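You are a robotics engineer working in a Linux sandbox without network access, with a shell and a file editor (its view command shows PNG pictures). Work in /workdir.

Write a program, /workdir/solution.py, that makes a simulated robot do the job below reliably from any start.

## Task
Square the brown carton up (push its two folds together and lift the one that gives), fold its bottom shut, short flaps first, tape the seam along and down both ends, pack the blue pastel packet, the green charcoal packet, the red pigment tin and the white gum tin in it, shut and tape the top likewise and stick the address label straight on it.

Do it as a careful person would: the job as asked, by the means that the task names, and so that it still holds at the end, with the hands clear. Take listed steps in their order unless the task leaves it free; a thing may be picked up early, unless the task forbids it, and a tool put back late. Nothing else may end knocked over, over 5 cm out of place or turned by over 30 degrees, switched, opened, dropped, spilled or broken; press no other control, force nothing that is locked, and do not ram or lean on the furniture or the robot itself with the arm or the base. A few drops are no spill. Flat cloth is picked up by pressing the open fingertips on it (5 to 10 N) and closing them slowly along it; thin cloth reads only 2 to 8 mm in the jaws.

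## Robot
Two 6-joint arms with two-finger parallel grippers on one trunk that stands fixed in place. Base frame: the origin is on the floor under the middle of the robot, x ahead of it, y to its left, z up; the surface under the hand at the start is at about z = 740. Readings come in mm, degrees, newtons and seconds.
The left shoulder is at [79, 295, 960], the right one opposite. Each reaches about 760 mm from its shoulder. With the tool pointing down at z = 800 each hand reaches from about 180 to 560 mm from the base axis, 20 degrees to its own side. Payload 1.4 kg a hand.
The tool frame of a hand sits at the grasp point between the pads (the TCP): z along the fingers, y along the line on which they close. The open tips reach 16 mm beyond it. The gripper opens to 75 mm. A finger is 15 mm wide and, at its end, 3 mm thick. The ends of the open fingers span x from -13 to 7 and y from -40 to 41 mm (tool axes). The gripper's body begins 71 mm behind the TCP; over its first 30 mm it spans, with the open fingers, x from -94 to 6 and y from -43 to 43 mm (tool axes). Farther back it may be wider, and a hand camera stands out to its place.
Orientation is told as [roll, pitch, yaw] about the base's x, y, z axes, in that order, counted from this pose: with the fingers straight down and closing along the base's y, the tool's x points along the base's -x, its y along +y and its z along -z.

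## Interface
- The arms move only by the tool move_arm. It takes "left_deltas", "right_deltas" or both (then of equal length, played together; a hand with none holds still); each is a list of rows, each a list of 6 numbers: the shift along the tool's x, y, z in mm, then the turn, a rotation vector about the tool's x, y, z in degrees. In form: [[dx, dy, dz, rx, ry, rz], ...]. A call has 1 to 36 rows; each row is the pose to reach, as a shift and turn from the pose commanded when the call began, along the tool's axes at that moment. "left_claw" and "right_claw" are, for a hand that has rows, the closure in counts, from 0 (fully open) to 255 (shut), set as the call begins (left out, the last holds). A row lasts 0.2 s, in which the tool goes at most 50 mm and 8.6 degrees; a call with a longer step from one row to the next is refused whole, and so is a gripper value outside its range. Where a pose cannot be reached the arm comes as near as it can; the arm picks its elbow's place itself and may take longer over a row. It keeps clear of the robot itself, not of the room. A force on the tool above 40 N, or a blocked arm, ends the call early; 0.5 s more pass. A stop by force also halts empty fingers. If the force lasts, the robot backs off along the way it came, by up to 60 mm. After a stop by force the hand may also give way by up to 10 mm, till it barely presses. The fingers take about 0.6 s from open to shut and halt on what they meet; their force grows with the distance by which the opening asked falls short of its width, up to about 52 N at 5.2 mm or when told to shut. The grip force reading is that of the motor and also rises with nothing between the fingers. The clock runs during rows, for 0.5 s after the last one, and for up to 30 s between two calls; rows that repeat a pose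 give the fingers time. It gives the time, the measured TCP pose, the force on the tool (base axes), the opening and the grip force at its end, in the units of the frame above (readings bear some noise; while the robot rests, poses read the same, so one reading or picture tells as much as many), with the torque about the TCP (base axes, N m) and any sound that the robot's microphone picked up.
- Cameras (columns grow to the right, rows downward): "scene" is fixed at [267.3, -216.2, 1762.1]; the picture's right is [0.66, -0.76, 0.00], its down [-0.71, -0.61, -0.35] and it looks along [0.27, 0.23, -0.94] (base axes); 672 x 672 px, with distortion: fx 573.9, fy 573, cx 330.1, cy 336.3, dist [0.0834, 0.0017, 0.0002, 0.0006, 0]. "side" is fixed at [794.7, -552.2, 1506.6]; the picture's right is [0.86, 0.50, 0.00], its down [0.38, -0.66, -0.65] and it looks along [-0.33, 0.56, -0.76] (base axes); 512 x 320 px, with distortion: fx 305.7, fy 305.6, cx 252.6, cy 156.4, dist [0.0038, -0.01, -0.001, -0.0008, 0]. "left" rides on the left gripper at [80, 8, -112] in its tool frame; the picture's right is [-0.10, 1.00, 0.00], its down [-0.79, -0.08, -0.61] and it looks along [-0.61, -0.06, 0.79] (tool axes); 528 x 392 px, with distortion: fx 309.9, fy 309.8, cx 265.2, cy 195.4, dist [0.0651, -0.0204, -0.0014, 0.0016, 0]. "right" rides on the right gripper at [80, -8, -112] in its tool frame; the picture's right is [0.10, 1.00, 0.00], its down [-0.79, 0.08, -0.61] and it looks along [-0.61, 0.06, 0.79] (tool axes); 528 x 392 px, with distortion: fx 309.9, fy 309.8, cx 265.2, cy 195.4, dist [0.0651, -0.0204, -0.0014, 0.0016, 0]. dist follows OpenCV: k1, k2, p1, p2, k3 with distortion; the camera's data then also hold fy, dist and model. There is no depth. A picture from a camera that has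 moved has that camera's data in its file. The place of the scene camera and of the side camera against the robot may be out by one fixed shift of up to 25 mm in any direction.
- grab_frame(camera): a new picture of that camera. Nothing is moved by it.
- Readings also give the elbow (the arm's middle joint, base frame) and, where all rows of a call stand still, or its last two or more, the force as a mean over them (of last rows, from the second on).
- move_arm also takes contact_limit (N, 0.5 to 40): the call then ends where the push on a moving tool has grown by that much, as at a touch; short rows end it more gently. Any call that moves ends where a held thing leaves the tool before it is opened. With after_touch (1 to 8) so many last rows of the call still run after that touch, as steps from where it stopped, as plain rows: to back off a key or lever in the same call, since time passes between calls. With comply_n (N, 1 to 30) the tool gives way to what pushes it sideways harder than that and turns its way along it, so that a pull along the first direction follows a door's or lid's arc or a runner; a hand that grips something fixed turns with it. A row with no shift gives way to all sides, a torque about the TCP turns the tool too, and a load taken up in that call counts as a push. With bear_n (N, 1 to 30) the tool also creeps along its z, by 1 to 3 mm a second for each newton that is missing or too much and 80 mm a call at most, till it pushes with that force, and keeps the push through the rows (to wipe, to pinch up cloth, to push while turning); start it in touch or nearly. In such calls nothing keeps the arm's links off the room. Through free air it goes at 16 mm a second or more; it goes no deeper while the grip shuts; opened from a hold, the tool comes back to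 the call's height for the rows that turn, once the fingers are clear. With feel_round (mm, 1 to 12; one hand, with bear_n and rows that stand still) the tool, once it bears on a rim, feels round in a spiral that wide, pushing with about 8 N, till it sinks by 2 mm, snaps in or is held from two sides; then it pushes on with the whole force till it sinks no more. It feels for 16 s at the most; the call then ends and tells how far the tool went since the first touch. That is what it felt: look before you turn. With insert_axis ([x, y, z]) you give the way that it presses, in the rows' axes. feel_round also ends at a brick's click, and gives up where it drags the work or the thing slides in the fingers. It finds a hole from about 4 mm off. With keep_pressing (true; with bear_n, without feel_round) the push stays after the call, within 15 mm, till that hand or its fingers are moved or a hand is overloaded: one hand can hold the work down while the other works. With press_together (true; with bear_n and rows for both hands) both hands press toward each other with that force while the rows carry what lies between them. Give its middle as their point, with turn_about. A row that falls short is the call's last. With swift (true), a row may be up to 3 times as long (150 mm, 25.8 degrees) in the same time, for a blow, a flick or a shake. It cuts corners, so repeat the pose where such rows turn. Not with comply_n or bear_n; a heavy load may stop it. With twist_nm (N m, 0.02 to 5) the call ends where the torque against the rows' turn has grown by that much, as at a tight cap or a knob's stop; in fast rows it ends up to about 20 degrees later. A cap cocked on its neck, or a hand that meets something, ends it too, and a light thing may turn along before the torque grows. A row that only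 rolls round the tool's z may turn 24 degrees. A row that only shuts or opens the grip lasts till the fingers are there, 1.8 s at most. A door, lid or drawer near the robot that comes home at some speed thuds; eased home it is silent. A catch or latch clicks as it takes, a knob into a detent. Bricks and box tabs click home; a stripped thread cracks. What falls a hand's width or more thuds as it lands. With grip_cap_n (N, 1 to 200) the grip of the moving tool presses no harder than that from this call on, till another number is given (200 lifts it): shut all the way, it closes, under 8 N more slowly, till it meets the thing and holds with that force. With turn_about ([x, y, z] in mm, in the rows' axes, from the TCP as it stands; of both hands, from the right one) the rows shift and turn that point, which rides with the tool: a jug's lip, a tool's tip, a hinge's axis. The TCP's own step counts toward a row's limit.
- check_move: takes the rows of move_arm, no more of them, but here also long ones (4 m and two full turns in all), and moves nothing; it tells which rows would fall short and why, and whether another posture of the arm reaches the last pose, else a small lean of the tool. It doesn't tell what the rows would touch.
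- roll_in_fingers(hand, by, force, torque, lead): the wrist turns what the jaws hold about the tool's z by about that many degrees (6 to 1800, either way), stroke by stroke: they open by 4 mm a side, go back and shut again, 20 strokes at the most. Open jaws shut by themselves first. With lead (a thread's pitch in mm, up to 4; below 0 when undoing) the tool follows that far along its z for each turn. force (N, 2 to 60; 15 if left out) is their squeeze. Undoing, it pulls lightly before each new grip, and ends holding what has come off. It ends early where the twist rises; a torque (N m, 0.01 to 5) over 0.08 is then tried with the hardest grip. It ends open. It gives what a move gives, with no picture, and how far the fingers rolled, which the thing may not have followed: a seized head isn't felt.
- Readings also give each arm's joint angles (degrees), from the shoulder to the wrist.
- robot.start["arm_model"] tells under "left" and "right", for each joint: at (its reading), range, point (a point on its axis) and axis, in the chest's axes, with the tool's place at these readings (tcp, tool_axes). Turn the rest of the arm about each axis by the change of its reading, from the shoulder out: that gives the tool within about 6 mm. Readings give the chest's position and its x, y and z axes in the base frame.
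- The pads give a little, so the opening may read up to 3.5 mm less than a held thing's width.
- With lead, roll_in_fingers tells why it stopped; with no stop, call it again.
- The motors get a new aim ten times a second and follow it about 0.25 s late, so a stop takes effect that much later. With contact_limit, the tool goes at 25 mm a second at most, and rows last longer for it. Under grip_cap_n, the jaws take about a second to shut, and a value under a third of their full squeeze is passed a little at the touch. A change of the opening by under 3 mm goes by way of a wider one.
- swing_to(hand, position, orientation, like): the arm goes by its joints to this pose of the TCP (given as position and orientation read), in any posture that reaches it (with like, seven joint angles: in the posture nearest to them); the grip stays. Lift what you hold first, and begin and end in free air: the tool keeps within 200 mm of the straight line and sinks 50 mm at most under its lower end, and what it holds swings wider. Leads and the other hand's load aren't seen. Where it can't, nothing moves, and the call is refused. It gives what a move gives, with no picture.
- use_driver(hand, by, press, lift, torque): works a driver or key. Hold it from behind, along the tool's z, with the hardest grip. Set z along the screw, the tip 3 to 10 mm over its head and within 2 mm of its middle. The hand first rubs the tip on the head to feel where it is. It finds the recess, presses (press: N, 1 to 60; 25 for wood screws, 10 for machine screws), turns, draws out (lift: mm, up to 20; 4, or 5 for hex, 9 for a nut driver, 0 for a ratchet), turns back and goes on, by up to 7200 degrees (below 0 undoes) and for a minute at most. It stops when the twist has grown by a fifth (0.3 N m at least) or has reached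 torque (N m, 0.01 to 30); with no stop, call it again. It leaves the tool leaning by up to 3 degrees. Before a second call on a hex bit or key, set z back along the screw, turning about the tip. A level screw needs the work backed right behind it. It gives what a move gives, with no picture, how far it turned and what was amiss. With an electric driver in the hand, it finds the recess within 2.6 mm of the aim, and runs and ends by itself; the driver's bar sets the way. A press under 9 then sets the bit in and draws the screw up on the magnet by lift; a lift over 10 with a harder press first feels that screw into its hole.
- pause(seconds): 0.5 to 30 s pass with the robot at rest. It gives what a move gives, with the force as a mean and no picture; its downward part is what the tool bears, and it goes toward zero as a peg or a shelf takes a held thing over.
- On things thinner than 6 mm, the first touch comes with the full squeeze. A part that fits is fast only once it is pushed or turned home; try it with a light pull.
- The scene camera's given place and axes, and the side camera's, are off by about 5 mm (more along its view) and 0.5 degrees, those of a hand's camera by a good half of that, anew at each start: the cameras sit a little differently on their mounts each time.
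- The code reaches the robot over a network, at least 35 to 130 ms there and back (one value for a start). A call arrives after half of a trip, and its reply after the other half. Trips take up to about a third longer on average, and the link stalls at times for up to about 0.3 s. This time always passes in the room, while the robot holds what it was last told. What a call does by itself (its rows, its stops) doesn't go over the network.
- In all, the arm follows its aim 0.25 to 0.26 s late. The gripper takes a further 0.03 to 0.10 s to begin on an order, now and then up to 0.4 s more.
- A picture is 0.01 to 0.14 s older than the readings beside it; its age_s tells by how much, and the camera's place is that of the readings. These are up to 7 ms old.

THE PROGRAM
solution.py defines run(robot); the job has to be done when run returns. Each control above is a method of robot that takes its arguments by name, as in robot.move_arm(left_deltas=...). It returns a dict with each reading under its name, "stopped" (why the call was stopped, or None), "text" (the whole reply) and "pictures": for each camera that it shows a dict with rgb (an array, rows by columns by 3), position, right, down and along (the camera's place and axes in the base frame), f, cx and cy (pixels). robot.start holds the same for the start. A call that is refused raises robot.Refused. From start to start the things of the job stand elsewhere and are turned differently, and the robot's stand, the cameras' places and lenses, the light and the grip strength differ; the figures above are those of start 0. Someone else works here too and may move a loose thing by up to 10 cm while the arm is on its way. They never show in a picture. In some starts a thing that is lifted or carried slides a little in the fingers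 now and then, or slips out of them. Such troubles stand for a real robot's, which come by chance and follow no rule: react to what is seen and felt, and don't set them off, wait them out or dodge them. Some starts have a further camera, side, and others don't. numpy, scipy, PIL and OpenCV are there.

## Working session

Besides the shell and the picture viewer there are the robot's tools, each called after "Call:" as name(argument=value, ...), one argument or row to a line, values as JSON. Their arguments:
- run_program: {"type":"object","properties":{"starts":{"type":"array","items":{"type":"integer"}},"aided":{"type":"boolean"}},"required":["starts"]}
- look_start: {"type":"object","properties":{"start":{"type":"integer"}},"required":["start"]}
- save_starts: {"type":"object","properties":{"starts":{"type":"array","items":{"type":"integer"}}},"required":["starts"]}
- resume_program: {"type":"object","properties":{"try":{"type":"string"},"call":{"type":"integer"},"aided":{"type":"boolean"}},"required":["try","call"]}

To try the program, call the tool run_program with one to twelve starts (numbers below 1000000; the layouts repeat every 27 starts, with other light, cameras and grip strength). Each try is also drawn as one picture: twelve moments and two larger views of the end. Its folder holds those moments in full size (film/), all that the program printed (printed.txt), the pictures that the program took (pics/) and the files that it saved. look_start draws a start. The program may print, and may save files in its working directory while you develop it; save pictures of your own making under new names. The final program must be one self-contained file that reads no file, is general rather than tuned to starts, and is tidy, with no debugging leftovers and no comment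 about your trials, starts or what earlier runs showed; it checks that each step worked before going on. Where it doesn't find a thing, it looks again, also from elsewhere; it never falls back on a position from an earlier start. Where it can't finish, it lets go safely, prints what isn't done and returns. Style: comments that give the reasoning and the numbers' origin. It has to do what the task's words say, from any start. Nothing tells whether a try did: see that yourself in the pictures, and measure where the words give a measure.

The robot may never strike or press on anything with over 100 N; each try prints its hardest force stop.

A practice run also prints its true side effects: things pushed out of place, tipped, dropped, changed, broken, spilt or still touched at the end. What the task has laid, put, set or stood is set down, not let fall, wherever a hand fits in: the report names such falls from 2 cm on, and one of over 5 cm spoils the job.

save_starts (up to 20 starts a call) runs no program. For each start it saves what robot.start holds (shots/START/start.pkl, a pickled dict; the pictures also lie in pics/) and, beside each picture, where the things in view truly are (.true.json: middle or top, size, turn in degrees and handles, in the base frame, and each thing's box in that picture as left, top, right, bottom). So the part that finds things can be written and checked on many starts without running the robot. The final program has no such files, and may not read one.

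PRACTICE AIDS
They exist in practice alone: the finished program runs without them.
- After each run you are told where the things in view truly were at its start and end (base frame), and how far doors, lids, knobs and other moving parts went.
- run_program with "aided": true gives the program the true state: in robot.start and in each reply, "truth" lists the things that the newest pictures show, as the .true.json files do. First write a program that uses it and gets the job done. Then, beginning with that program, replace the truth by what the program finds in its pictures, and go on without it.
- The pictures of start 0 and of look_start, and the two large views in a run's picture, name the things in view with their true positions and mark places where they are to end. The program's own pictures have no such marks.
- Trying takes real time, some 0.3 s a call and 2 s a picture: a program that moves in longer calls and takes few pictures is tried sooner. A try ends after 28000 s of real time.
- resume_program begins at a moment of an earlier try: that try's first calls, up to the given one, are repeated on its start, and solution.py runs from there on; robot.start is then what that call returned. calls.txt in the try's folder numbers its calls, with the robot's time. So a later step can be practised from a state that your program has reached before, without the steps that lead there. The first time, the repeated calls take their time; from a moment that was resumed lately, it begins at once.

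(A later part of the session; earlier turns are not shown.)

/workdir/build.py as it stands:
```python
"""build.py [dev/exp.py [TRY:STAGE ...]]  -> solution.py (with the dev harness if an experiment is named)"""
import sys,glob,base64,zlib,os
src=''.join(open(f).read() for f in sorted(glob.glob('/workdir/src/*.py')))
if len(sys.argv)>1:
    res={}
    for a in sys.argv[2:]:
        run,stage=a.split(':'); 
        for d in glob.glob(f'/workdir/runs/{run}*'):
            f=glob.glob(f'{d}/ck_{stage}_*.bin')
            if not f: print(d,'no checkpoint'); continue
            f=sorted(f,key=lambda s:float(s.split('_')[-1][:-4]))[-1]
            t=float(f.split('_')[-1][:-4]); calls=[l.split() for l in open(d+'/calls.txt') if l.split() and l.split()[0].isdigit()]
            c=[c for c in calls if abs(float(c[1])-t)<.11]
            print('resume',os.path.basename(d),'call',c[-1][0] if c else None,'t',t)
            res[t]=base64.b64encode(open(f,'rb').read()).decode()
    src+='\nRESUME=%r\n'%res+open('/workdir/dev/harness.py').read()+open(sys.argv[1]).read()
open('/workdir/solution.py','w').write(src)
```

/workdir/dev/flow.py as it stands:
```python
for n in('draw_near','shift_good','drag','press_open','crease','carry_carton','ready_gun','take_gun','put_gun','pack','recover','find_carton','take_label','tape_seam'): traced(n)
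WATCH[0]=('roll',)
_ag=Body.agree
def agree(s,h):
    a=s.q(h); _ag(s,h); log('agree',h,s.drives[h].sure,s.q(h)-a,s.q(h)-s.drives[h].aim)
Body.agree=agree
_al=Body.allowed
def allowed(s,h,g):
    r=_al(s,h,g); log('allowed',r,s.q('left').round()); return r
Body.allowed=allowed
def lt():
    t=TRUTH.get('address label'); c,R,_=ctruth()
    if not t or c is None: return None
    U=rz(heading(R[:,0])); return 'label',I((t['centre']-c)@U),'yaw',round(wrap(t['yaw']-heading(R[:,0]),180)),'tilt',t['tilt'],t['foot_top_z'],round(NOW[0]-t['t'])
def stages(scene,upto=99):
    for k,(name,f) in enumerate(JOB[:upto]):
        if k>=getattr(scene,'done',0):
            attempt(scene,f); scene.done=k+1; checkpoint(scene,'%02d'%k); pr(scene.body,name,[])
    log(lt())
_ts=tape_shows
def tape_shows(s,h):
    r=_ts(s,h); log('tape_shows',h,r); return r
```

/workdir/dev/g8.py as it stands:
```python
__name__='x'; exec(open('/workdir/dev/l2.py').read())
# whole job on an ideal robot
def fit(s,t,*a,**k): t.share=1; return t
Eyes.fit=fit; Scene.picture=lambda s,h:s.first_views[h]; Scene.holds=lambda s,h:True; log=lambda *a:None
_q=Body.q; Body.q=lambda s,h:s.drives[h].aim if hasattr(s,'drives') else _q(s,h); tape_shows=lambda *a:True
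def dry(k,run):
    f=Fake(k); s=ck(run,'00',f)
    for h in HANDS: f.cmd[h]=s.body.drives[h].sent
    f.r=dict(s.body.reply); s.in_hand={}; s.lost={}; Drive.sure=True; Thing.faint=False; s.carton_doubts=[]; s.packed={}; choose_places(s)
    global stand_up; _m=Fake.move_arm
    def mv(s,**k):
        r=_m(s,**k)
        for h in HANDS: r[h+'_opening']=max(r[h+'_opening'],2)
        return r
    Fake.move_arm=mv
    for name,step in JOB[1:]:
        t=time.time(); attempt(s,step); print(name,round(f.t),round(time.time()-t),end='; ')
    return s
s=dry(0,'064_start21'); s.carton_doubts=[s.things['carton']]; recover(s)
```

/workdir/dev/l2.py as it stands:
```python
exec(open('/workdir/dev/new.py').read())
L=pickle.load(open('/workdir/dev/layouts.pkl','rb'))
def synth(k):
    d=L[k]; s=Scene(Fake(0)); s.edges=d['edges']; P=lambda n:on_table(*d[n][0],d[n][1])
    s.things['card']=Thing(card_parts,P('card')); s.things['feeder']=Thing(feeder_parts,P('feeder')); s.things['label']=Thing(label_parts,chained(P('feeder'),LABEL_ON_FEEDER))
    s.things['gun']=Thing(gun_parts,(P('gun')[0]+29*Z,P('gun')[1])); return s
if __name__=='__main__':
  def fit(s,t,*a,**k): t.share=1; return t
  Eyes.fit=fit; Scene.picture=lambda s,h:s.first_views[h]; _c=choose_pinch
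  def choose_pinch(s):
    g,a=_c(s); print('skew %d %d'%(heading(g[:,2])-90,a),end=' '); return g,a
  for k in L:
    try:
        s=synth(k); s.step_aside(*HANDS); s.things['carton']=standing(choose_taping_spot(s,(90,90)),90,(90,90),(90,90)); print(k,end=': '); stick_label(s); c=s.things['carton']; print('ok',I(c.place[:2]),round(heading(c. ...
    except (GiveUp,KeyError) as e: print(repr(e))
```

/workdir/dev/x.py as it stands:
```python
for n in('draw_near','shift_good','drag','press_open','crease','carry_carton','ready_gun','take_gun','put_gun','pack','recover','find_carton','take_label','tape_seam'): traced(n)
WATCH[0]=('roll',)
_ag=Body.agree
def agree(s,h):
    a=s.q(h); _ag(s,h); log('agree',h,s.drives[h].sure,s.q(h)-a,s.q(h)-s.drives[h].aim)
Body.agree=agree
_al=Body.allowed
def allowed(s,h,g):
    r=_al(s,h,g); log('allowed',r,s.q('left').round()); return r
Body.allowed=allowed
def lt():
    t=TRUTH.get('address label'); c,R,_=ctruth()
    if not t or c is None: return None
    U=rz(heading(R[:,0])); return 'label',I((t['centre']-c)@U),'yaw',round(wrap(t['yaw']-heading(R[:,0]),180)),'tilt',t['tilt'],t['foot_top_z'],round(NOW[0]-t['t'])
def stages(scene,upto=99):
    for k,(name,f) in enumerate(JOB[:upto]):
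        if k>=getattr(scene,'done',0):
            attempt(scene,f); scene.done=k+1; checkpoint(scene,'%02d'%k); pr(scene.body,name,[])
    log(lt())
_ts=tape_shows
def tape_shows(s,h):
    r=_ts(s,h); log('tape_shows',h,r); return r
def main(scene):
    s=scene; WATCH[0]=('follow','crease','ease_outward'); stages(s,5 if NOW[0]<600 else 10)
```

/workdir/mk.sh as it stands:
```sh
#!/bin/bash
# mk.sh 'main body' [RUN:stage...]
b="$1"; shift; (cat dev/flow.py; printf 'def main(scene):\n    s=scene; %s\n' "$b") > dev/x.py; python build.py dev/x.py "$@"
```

```bash
cd /workdir; cat src/45_finding.py; cat src/60_scene.py; grep -aE '!|> (find|recover|crease)' runs/074_start35/log.txt | cut -c1-150; tail -5 runs/074_start35/printed.txt
```

```text
# ---------------------------------------------------------------- finding things on the table

# The table as a plan of square cells; rows run along x, columns along y.
CELL = 4.0
PLAN = np.stack(np.meshgrid(np.arange(110, 950, CELL), np.arange(-760, 600, CELL), [0.0], indexing="ij"), -1)[:, :, 0]


def corners_of(part):
    return part.pose[0] + part.shape.corners @ part.pose[1].T


def outline_of(thing):
    return np.vstack([corners_of(part) for part in thing.parts()])


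def colour_plan(eyes, views, colour, height, known=()):
    """How far the views agree, from 0 to 1, that each cell has the colour; known parts are looked past."""
    total, count = 0, 0.5
    for view in views:
        camera = eyes.camera(view)
        covered = np.zeros(view.free.shape, np.float32)
        # What has no colour in the model, as the card at the back, can only be mistaken for something white.
        for part in (part for part in known if part.colour or colour == "white"):
            corners, depths = view.project(camera, corners_of(part))
            if depths.min() > 20:
                cv2.fillConvexPoly(covered, cv2.convexHull(corners.astype(np.int32)), 1)
        pixels, depth = view.project(camera, PLAN + height * Z)
        seen = view.shows(pixels, depth) & (view.sample(covered, pixels) == 0)
        total = total + seen * likeness(colour, view.sample(view.image, pixels))
        count = count + seen
    return (total / count).astype(np.float32)


def table_edges(eyes, views):
    """x of the table's front edge and y of its left one: where the plan turns grey along most of a line."""
    grey = colour_plan(eyes, views, "grey", TABLE)
    xs, ys = PLAN[:, 0, 0], PLAN[0, :, 1]
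    step = np.r_[-np.linspace(0.2, 1, 8), np.linspace(1, 0.2, 8)]
    front = xs[np.correlate(grey[xs < 500][:, np.abs(ys + 100) < 500].mean(1), step).argmax() + 8] - CELL / 2
    near = (xs > front + 20) & (xs < 540)
    return front, ys[ys > 350][np.correlate(grey[near][:, ys > 350].mean(0), step).argmin() + 8] - CELL / 2


def candidates(eyes, views, thing, yaws, edges, known, count=3):
    """Poses at which the thing's footprint has its colours and the band round it has not, the best first."""
    scores = np.zeros((len(yaws), *PLAN.shape[:2]), np.float32)
    for colour in sorted({part.colour for part in thing.parts()} - {None, "pale"}):
        pieces = [corners_of(part) - thing.place for part in thing.parts() if part.colour == colour]
        corners = np.vstack(pieces)
        # A white thing shows best by its lit top, the others by their sides.
        height = corners[:, 2].max() if colour == "white" else corners[:, 2].mean()
        plan = colour_plan(eyes, views, colour, thing.place[2] + height, known)
        # The floor tells nothing: it is as brown as a carton that juts out over it.
        plan[(PLAN[..., 0] < edges[0]) | (PLAN[..., 1] > edges[1])] = 0.5 * (colour == "brown")
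        half = int(norm(corners).max() / CELL) + 6
        for score, yaw in zip(scores, yaws):
            inside = np.zeros((2 * half + 1,) * 2, np.float32)
            for piece in pieces:
                cells = (piece @ rz(yaw).T)[:, 1::-1] / CELL + half
                cv2.fillConvexPoly(inside, cv2.convexHull((16 * cells).astype(np.int32)), 1, shift=4)
            band = cv2.dilate(inside, np.ones((9, 9))) - inside
            score += cv2.filter2D(plan, -1, inside / inside.sum() - band / band.sum(), borderType=cv2.BORDER_REPLICATE)
    for _ in range(count):
        k, i, j = np.unravel_index(scores.argmax(), scores.shape)
        yield Thing(thing.build, (PLAN[i, j] + thing.place[2] * Z, rz(yaws[k]) @ thing.axes), thing.shape), scores.max()
        scores[:, norm(PLAN - PLAN[i, j]) < 40] = -1


# ---------------------------------------------------------------- looking

# Joint angles at which an arm waits out of the way, over its own end of the table.
ASIDE = vec(-50, -12, 95, 55, 90, 0)
ORIENTATIONS = cone(-Z, 95, 13000)[0]


def patch(x, y, depth, breadth):
    """A grid of points on the table."""
    return vec(*[(x + i * depth / 2, y + j * breadth / 2, TABLE + 20) for i in (-1, 0, 1) for j in (-1, -0.3, 0.3, 1)])


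# Until the things are found, the hands keep out of all the space that they might fill.
UNKNOWN_ROOM = Room([fixed(block(150, 1200, -900, 900, 0, 810)), fixed(block(500, 1200, -300, 500, 0, 830)),
                     fixed(block(640, 1200, -900, 900, 0, 1020))])
CARTON_AREA, GUN_AREA, CARD_AREA = patch(430, -200, 330, 520), patch(450, -530, 380, 200), patch(720, -260, 160, 640)
NEAR_GOODS_AREA, FAR_GOODS_AREA = patch(400, 170, 320, 520), patch(620, 100, 300, 460)
WHOLE_TABLE = [("left", NEAR_GOODS_AREA), ("left", FAR_GOODS_AREA), ("right", CARTON_AREA), ("right", GUN_AREA)]


def resting(build, height=0, shape=()):
    return Thing(build, ((TABLE + height) * Z, np.eye(3)), shape)


# What is searched for: a sample of the thing, and the headings that it may have.
SOUGHT = {"carton": (resting(lying_carton_parts, 0, [FLAT_CORNER] + [0] * 8), np.arange(-150, -29, 4)),
          "gun": (resting(gun_parts, GUN_HEIGHT), np.arange(-60, 90, 5)),
          "label": (resting(label_parts, 75), np.arange(-175, 0, 6)),
          **{name: (resting(build), np.arange(0, 180, 10) if "packet" in name else [0]) for name, build in GOODS.items()}}


def sliding(thing, shift, turn):
    """The spread of a thing that can only slide and turn on the table."""
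    return np.r_[shift, shift, 0, 0, 0, turn, np.zeros(len(thing.shape))]


# A thing in the fingers: its name, the thing as it lay before, the fingertips' pose on it and the width between them.
Held = namedtuple("Held", "name thing grasp width")


class Scene:
    """The robot and all that it knows of the table."""

    def __init__(self, robot):
        self.body = Body(robot)
        self.eyes = Eyes(self.body.arms)
        self.things = {}
        self.turned_over = False
        self.packed = {}            # the goods that are in the carton, with their places in its axes
        self.in_hand = {}           # for each hand that holds a thing, the Held
        self.lost = {}              # for each hand that has lost a thing, the Held and where the hand was
        self.carton_doubts = []     # other states in which the carton may be, if the present step goes wrong
        self.gun_home = None        # the pose in which the gun lay when it was first taken
        self.dabbing = None         # the right hand's axes for pressing on the label
        self.edges = None           # x of the table's front edge, y of its left edge
        self.rng = np.random.default_rng(0)
        self.first_views = {hand: self.view_of(hand, robot.start) for hand in HANDS}

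    def parts(self, *without):
        return [part for name, thing in self.things.items() if name not in without for part in thing.parts()]

    def room(self, *without):
        return Room(self.parts(*without))

    def view_of(self, hand, reply):
        body = self.body
        # The other arm is masked out, but not what it holds.
        bare = copy(body.arms[other(hand)])
        bare.held = NOTHING
        return View(reply["pictures"][hand], body.arms[hand], body.q(hand), body.opening(hand), bare.balls(body.q(other(hand))))

    def picture(self, hand):
        return self.view_of(hand, self.body.robot.grab_frame(camera=hand))

    def vantage(self, hand, points, room, distances=(230, 420), unlike=()):
        """A free posture, not far off, from which the camera sees the points, and differently from earlier views."""
        body, lens, n = self.body, copy(self.first_views[hand]), len(ORIENTATIONS)
        lens.free = lens.hand_mask(body.opening(hand) + 5) == 0
        arm, axes = body.arms[hand], ORIENTATIONS @ MOUNT[hand][1]
        # The lower half of the picture is mostly filled by the fingers.
        sight = apply(axes, unit(self.rng.uniform((-0.3, -0.4, 1), (0.3, -0.05, 1), (n, 3))))
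        eye = points.mean(0) - sight * self.rng.uniform(*distances, (n, 1))
        q, margin = arm.joints(eye + apply(ORIENTATIONS, arm.point - MOUNT[hand][0]), ORIENTATIONS)
        q, eye, axes, sight = (a[(margin > 4) & (sight[:, 2] < -0.45)] for a in (q, eye, axes, sight))
        seen = lens.shows(*lens.project((ORIGIN, np.eye(3)), (points - eye[:, None]) @ axes))
        merit = -0.5 * sight[:, 2] - np.abs(q - body.drives[hand].aim).max(1) / 250
        if unlike:
            merit += np.min([norm(sight - unit(points.mean(0) - self.eyes.camera(view)[0])).clip(max=0.7)
                             + (norm((q - view.q)[:, :5]) / 60 + 2 * (view.hand != hand)).clip(max=1.3)
                             for view in unlike], 0)
        free = body.gap_function(hand, room, body.drives[other(hand)].aim)
        others = body.arms[other(hand)].balls(body.q(other(hand)))
        best = np.argsort(-merit - 3 * seen.mean(1))[:500]
        best = best[free(q[best]) > 30][:120]
        if not len(best):
            raise GiveUp(f"the {hand} hand finds no place to look from")
        rays = points[:, None] + np.linspace(0.12, 0.9, 14)[:, None] * (eye[best, None, None] - points[:, None])
        clear = (room.gaps(rays, 0).min(-1) > 6) & (ball_gap((rays, np.zeros(14)), others) > 10)
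        return q[best[np.argmax(merit[best] + 3 * (seen[best] & clear).mean(1))]]

    def look(self, hand, points, room=None, **wishes):
        room = room or self.room()
        for tries_left in (2, 1, 0):
            try:
                self.body.travel({hand: self.vantage(hand, points, room, **wishes)}, room)
                return self.picture(hand)
            except GiveUp:
                if not tries_left:
                    raise

    def holds(self, hand):
        # The pads give, so the opening reads up to 3.5 mm less than the width.
        return -7 < self.body.opening(hand) - self.in_hand[hand].width < 4

    def check_hold(self, hand):
        if not self.holds(hand):
            raise GiveUp(f"the {self.in_hand[hand].name} is not in the fingers")

    def hover(self, name, hand, grasp, height):
        """Bring the open hand to so high over a grasp of a thing, till its camera agrees to within a few mm."""
        for _ in range(4):
            before = self.things[name]
            if not self.confirm(name, hand):
                raise GiveUp(f"the {name} was no longer in its place")
            place, axes = chained(self.things[name].pose, grasp)
            if norm(self.things[name].place - before.place) < 5 and self.things[name].share > 0.55:
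                break
            self.body.move({hand: Goal(place + height * Z, axes)}, rows=2)
        return place, axes

    def step_aside(self, *hands):
        self.body.travel({hand: ASIDE for hand in hands}, self.room())

    def search(self, name, views, learn=False, spread=(7, 5)):
        """Search the whole table for a thing, and note where it is.  False if the views do not show it."""
        sample, yaws = SOUGHT[name]
        spread = sliding(sample, spread[0], spread[1] * (len(yaws) > 1))
        for guess, score in candidates(self.eyes, views, sample, yaws, self.edges, self.parts(name)):
            found = self.eyes.fit(guess, views, spread, learn) if score > 0.3 else guess
            # The plainer its colours stand out, the more of its outline may be hidden.
            if found.share + score / 5 > 0.58:
                self.things[name] = found
                return True
        return False

    def hunt(self, name, views, areas, room=None, **wishes):
        """Search the views for a thing, then further ones of the (hand, area)s till it shows."""
        for hand, area in [*areas, (None, None)]:
            if views and self.search(name, views, **wishes):
                return
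            if hand:
                self.body.travel({other(hand): ASIDE}, room or self.room())
                views.append(self.look(hand, area, room, distances=(280, 480), unlike=views))
        raise GiveUp(f"the {name} was not found")

    def confirm(self, name, *hands):
        """Take a thing's place anew from where the hands are.  False if it had to be looked for from elsewhere."""
        old, views = self.things[name], [self.picture(hand) for hand in hands]
        # Half of a straight outline still fits after a shift along it; of a round one, hardly any does.
        least = 0.25 if old.faint else 0.38 if "tin" in name else 0.5
        found = self.eyes.fit(old, views, sliding(old, 5, 4 * (len(SOUGHT[name][1]) > 1)), least=0.8 * least)
        if found.share > least and norm(found.place - old.place) < 14:
            self.things[name], found.faint = found, old.faint
            return True
        corners = outline_of(old)
        around = patch(*corners.mean(0)[:2], *(np.ptp(corners, axis=0)[:2] + 160))
        views.append(self.look(hands[-1], around, unlike=views))
        self.hunt(name, views, [(hands[0], around), *WHOLE_TABLE])
        self.things[name].faint = norm(self.things[name].place - old.place) < 14
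        return False


def survey(scene):
    """Find everything, from postures that differ enough to tell the arms' errors as well."""
    views = list(scene.first_views.values())
    for hand, areas in (("right", [CARTON_AREA] * 3 + [FAR_GOODS_AREA, CARTON_AREA, CARTON_AREA, GUN_AREA, GUN_AREA]),
                        ("left", [NEAR_GOODS_AREA, FAR_GOODS_AREA] * 2 + [CARTON_AREA] * 4)):
        scene.body.travel({other(hand): ASIDE}, UNKNOWN_ROOM)
        for area in areas:
            views.append(scene.look(hand, area, UNKNOWN_ROOM, distances=(330, 520), unlike=views))
    interpret(scene, views)


def find_card(scene, views):
    """The instruction card, which is only an obstacle.  Sunlight can look as white, so the back right alone is searched."""
    back_right, yaws = (scene.edges[0] + 330, 80), np.arange(-111, -68, 3)
    for hand in (*HANDS[::-1], None):
        feet = candidates(scene.eyes, views, resting(card_foot_parts), yaws, back_right, scene.parts(), 6)
        fits = [scene.eyes.fit(Thing(card_face_parts, foot.pose), views, sliding(foot, 20, 3), least=0.3) for foot, _ in feet]
        found = max(fits, key=lambda fit: fit.share)
        if found.share > 0.38 or not hand:
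            return Thing(card_parts, found.pose)
        scene.body.travel({other(hand): ASIDE}, UNKNOWN_ROOM)
        views.append(scene.look(hand, CARD_AREA, UNKNOWN_ROOM, distances=(330, 520), unlike=views))


def interpret(scene, views):
    eyes, things = scene.eyes, scene.things
    # The flat carton is large enough to be found while the cameras' poses are still some degrees off.
    scene.edges = table_edges(eyes, views)[0] + 15, 600
    scene.hunt("carton", views, [("left", CARTON_AREA), ("right", CARTON_AREA)], UNKNOWN_ROOM, learn=True, spread=(20, 5))
    scene.edges = table_edges(eyes, views)
    scene.hunt("gun", views, [("right", GUN_AREA)] * 2, UNKNOWN_ROOM, learn=True)
    things["card"] = find_card(scene, views)
    elsewhere = [("left", FAR_GOODS_AREA), ("left", NEAR_GOODS_AREA), ("right", FAR_GOODS_AREA), ("right", CARTON_AREA)]
    scene.hunt("label", views, elsewhere, UNKNOWN_ROOM, learn=True)
    things["feeder"] = Thing(feeder_parts, chained(things["label"].pose, inverse(LABEL_ON_FEEDER)))
    for name in GOODS:
        scene.hunt(name, views, elsewhere, UNKNOWN_ROOM)
    things["carton"] = eyes.fit(things["carton"], views, sliding(things["carton"], 5, 2))
316.6 > crease
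406.3 > recover
423.6 > find_carton
514.3 ! find_carton the carton was not found
514.3 ! recover the carton was not found
514.3 > recover
546.3 > find_carton
620.3 > crease
702.3 > recover
721.9 > find_carton
819.7 ! find_carton the carton was not found
819.7 ! recover the carton was not found
the carton was not seen as expected; trying again
the carton was not found; trying again
the carton was not seen as expected; trying again
FAILED at 819.7 <run_path>.GiveUp: the carton was not found
```

```bash
cd /workdir; for r in runs/06[4-9]_* runs/07[0-4]_*; do n=$(grep -ac "> find_carton" $r/log.txt); f=$(grep -ac "! find_carton" $r/log.txt); p=$(grep -av "^$" $r/printed.txt | cut -c1-60 | tr '\n' '|' | sed 's/; trying again//g'); [ -n "$p" ] && echo "${r#runs/} $n/$f $p" | cut -c1-260; done
```

```text
064_start16 0/0 the tape does not show all along the seam and down both ends|FAILED at 1218.2 AttributeError: Can't get local object 'rig|
064_start17 1/0 the carton was not seen as expected|FAILED at 1271.9 AttributeError: Can't get local object 'rig|
064_start18 3/2 the carton was not seen as expected|the carton was not seen as expected|the carton was not found|FAILED at 1039.3 <run_path>.GiveUp: the carton was not found|
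064_start19 3/3 the green packet was no longer in its place|the green packet was no longer in its place|the carton was not seen as expected|the carton was not found|the carton was not found|FAILED at 880.4 <run_path>.GiveUp: the carton was not found|
064_start20 1/0 the carton was not seen as expected|no posture was found to press on the carton's right end; try|no posture was found to press on the carton's right end; try|FAILED at 609.2 <run_path>.GiveUp: no posture was found to p|
064_start21 0/0 the green packet was no longer in its place|the white tin was no longer in its place|no posture was found to lift the carton by its flap; trying |no posture was found to lift the carton by its flap; trying |no posture was found to lift the cart
064_start22 0/0 the blue packet was no longer in its place|the blue packet was no longer in its place|the red tin was not found|the red tin was no longer in its place|the red tin was not found|the tape does not show all along the seam and down both ends|FAILED
064_start23 3/2 the carton was not seen as expected|the carton was not seen as expected|the carton was not found|FAILED at 890.5 <run_path>.GiveUp: the carton was not found|
064_start24 3/3 the white tin was no longer in its place|the tape does not show all along the seam and down both ends|the carton was not seen as expected|the carton was not found|the carton was not found|FAILED at 980.6 <run_path>.GiveUp: the carton was not fo
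064_start25 0/0 the red tin was no longer in its place|FAILED at 1099.9 AttributeError: Can't get local object 'rig|
064_start26 0/0 FAILED at 1058.4 AttributeError: Can't get local object 'rig|
064_start5 3/0 the white tin was no longer in its place|the roller is not on the seam|no posture was found to hold the carton beside the gun; tryi|no posture was found to hold the carton beside the gun; tryi|FAILED at 851.7 <run_path>.GiveUp: no posture was fo
067_start16 1/0 the carton was not seen as expected|the red tin was no longer in its place|
067_start19 1/0 a move was stopped: stopped in row 4 (left hand): the force |
067_start20 0/0 the green packet is not in the fingers|
067_start21 1/0 the gun was no longer in its place|the carton was not seen as expected|
067_start22 2/0 a flap sprang back|the carton was not seen as expected|the carton was not seen as expected|FAILED at 1296.1 <run_path>.GiveUp: the carton was not seen |
067_start23 3/3 the carton was not seen as expected|the carton was not found|the carton was not found|FAILED at 836.7 <run_path>.GiveUp: the carton was not found|
067_start5 3/3 the carton was not seen as expected|the carton was not found|the carton was not found|FAILED at 902.6 <run_path>.GiveUp: the carton was not found|
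069_start1 1/0 a move was stopped: stopped in row 13 (right hand): the arm |the tape does not show all along the seam and down both ends|
069_start11 0/0 a move through free air was stopped|
069_start14 0/0 a flap sprang back|the tape does not show all along the seam and down both ends|
069_start5 0/0 the blue packet was no longer in its place|
069_start7 2/0 the carton was not seen as expected|the robot refuses the way|a move was stopped: stopped in row 1 (left hand): the force |a flap sprang back|the gun was not seen in the fingers|the gun was not seen in the fingers|
070_start7 / {'left_position': [586.9, 18.8, 932.8], 'left_orientation': |every row is in reach|time_s: 994.9|left_position: [565.7, 24.3, 882.4]|left_orientation: [44.4, -52.8, -151.8]|left_ft_force: [7.8, -0.6, 0.8]|left_mean force: [-27.53, 0.67, -6.53]|lef
071_start27 0/0 the white tin was not found|the white tin is not in the fingers|the white tin was not found|the white tin was not found|the white tin is out of reach|the white tin is out of reach|the white tin is out of reach|the white tin is out of reach|the 
071_start30 0/0 the left hand cannot reach [438. -11. 832.]|the red tin was not found|no free way for the left and right hand|no free way for the left and right hand|no free way for the left and right hand|no free way for the left and right hand|no free way fo
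071_start31 1/0 the white tin was no longer in its place|the white tin was no longer in its place|a move was stopped: stopped in row 9 (left hand): the force |
071_start44 0/0 the tape does not show all along the seam and down both ends|
071_start51 1/0 the white tin was no longer in its place|the roller is not on the seam|
071_start52 0/0 the red tin was no longer in its place|
072_start27 / before None [('white gum tin', [743.0, 93.0, 758.0], 0), ('l|[679.0, 78.5, 774.5] [1.2, -1.2, 2.7]|
073_start27 / before None [('white gum tin', [743.0, 93.0, 758.0], 0), ('l|[675.0, 87.6, 803.1] [1.4, 0.1, 1.1]|
074_start27 0/0 the red tin was no longer in its place|the label was not seen in the fingers|the label was not found|the label was not found|FAILED at 1318.5 <run_path>.GiveUp: the label was not found|
074_start32 3/0 a move was stopped: stopped in row 4 (right hand): the force|a move was stopped: stopped in row 4 (right hand): the force|a move was stopped: stopped in row 4 (right hand): the force|FAILED at 1095.8 <run_path>.GiveUp: a move was stopped: stop|
074_start34 0/0 a move through free air was stopped|the red tin was no longer in its place|
074_start35 3/2 the carton was not seen as expected|the carton was not found|the carton was not seen as expected|FAILED at 819.7 <run_path>.GiveUp: the carton was not found|
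074_start51 3/2 a move was stopped: stopped in row 4 (right hand): the force|the carton was not found|the carton was not found|FAILED at 764.6 <run_path>.GiveUp: a move through free air w|
grep: runs/070_start7/log.txt: No such file or directory
grep: runs/070_start7/log.txt: No such file or directory
grep: runs/072_start27/log.txt: No such file or directory
grep: runs/072_start27/log.txt: No such file or directory
grep: runs/073_start27/log.txt: No such file or directory
grep: runs/073_start27/log.txt: No such file or directory
```

```bash
cd /workdir; sed -i "s/for n in('draw_near',/for n in('spread_long_flaps','draw_near',/" dev/flow.py; ./mk.sh "WATCH[0]=('spread_long_flaps',); stages(s)"; timeout 300 python dev/g8.py | tail -3
```

```text
clear the table 70 3; square the carton up 119 2; stand the carton up 144 1; fold the short bottom flaps 200 7; fold the long bottom flaps 250 4; tape the bottom 372 3; turn the carton over 443 2; pack the goods 549 1; fold the short top flaps 614 6; fold the long top flaps 662 3; tape the top 766 2; put the gun back 783 0; lay the label on 902 2; press the label on 955 0; 
```

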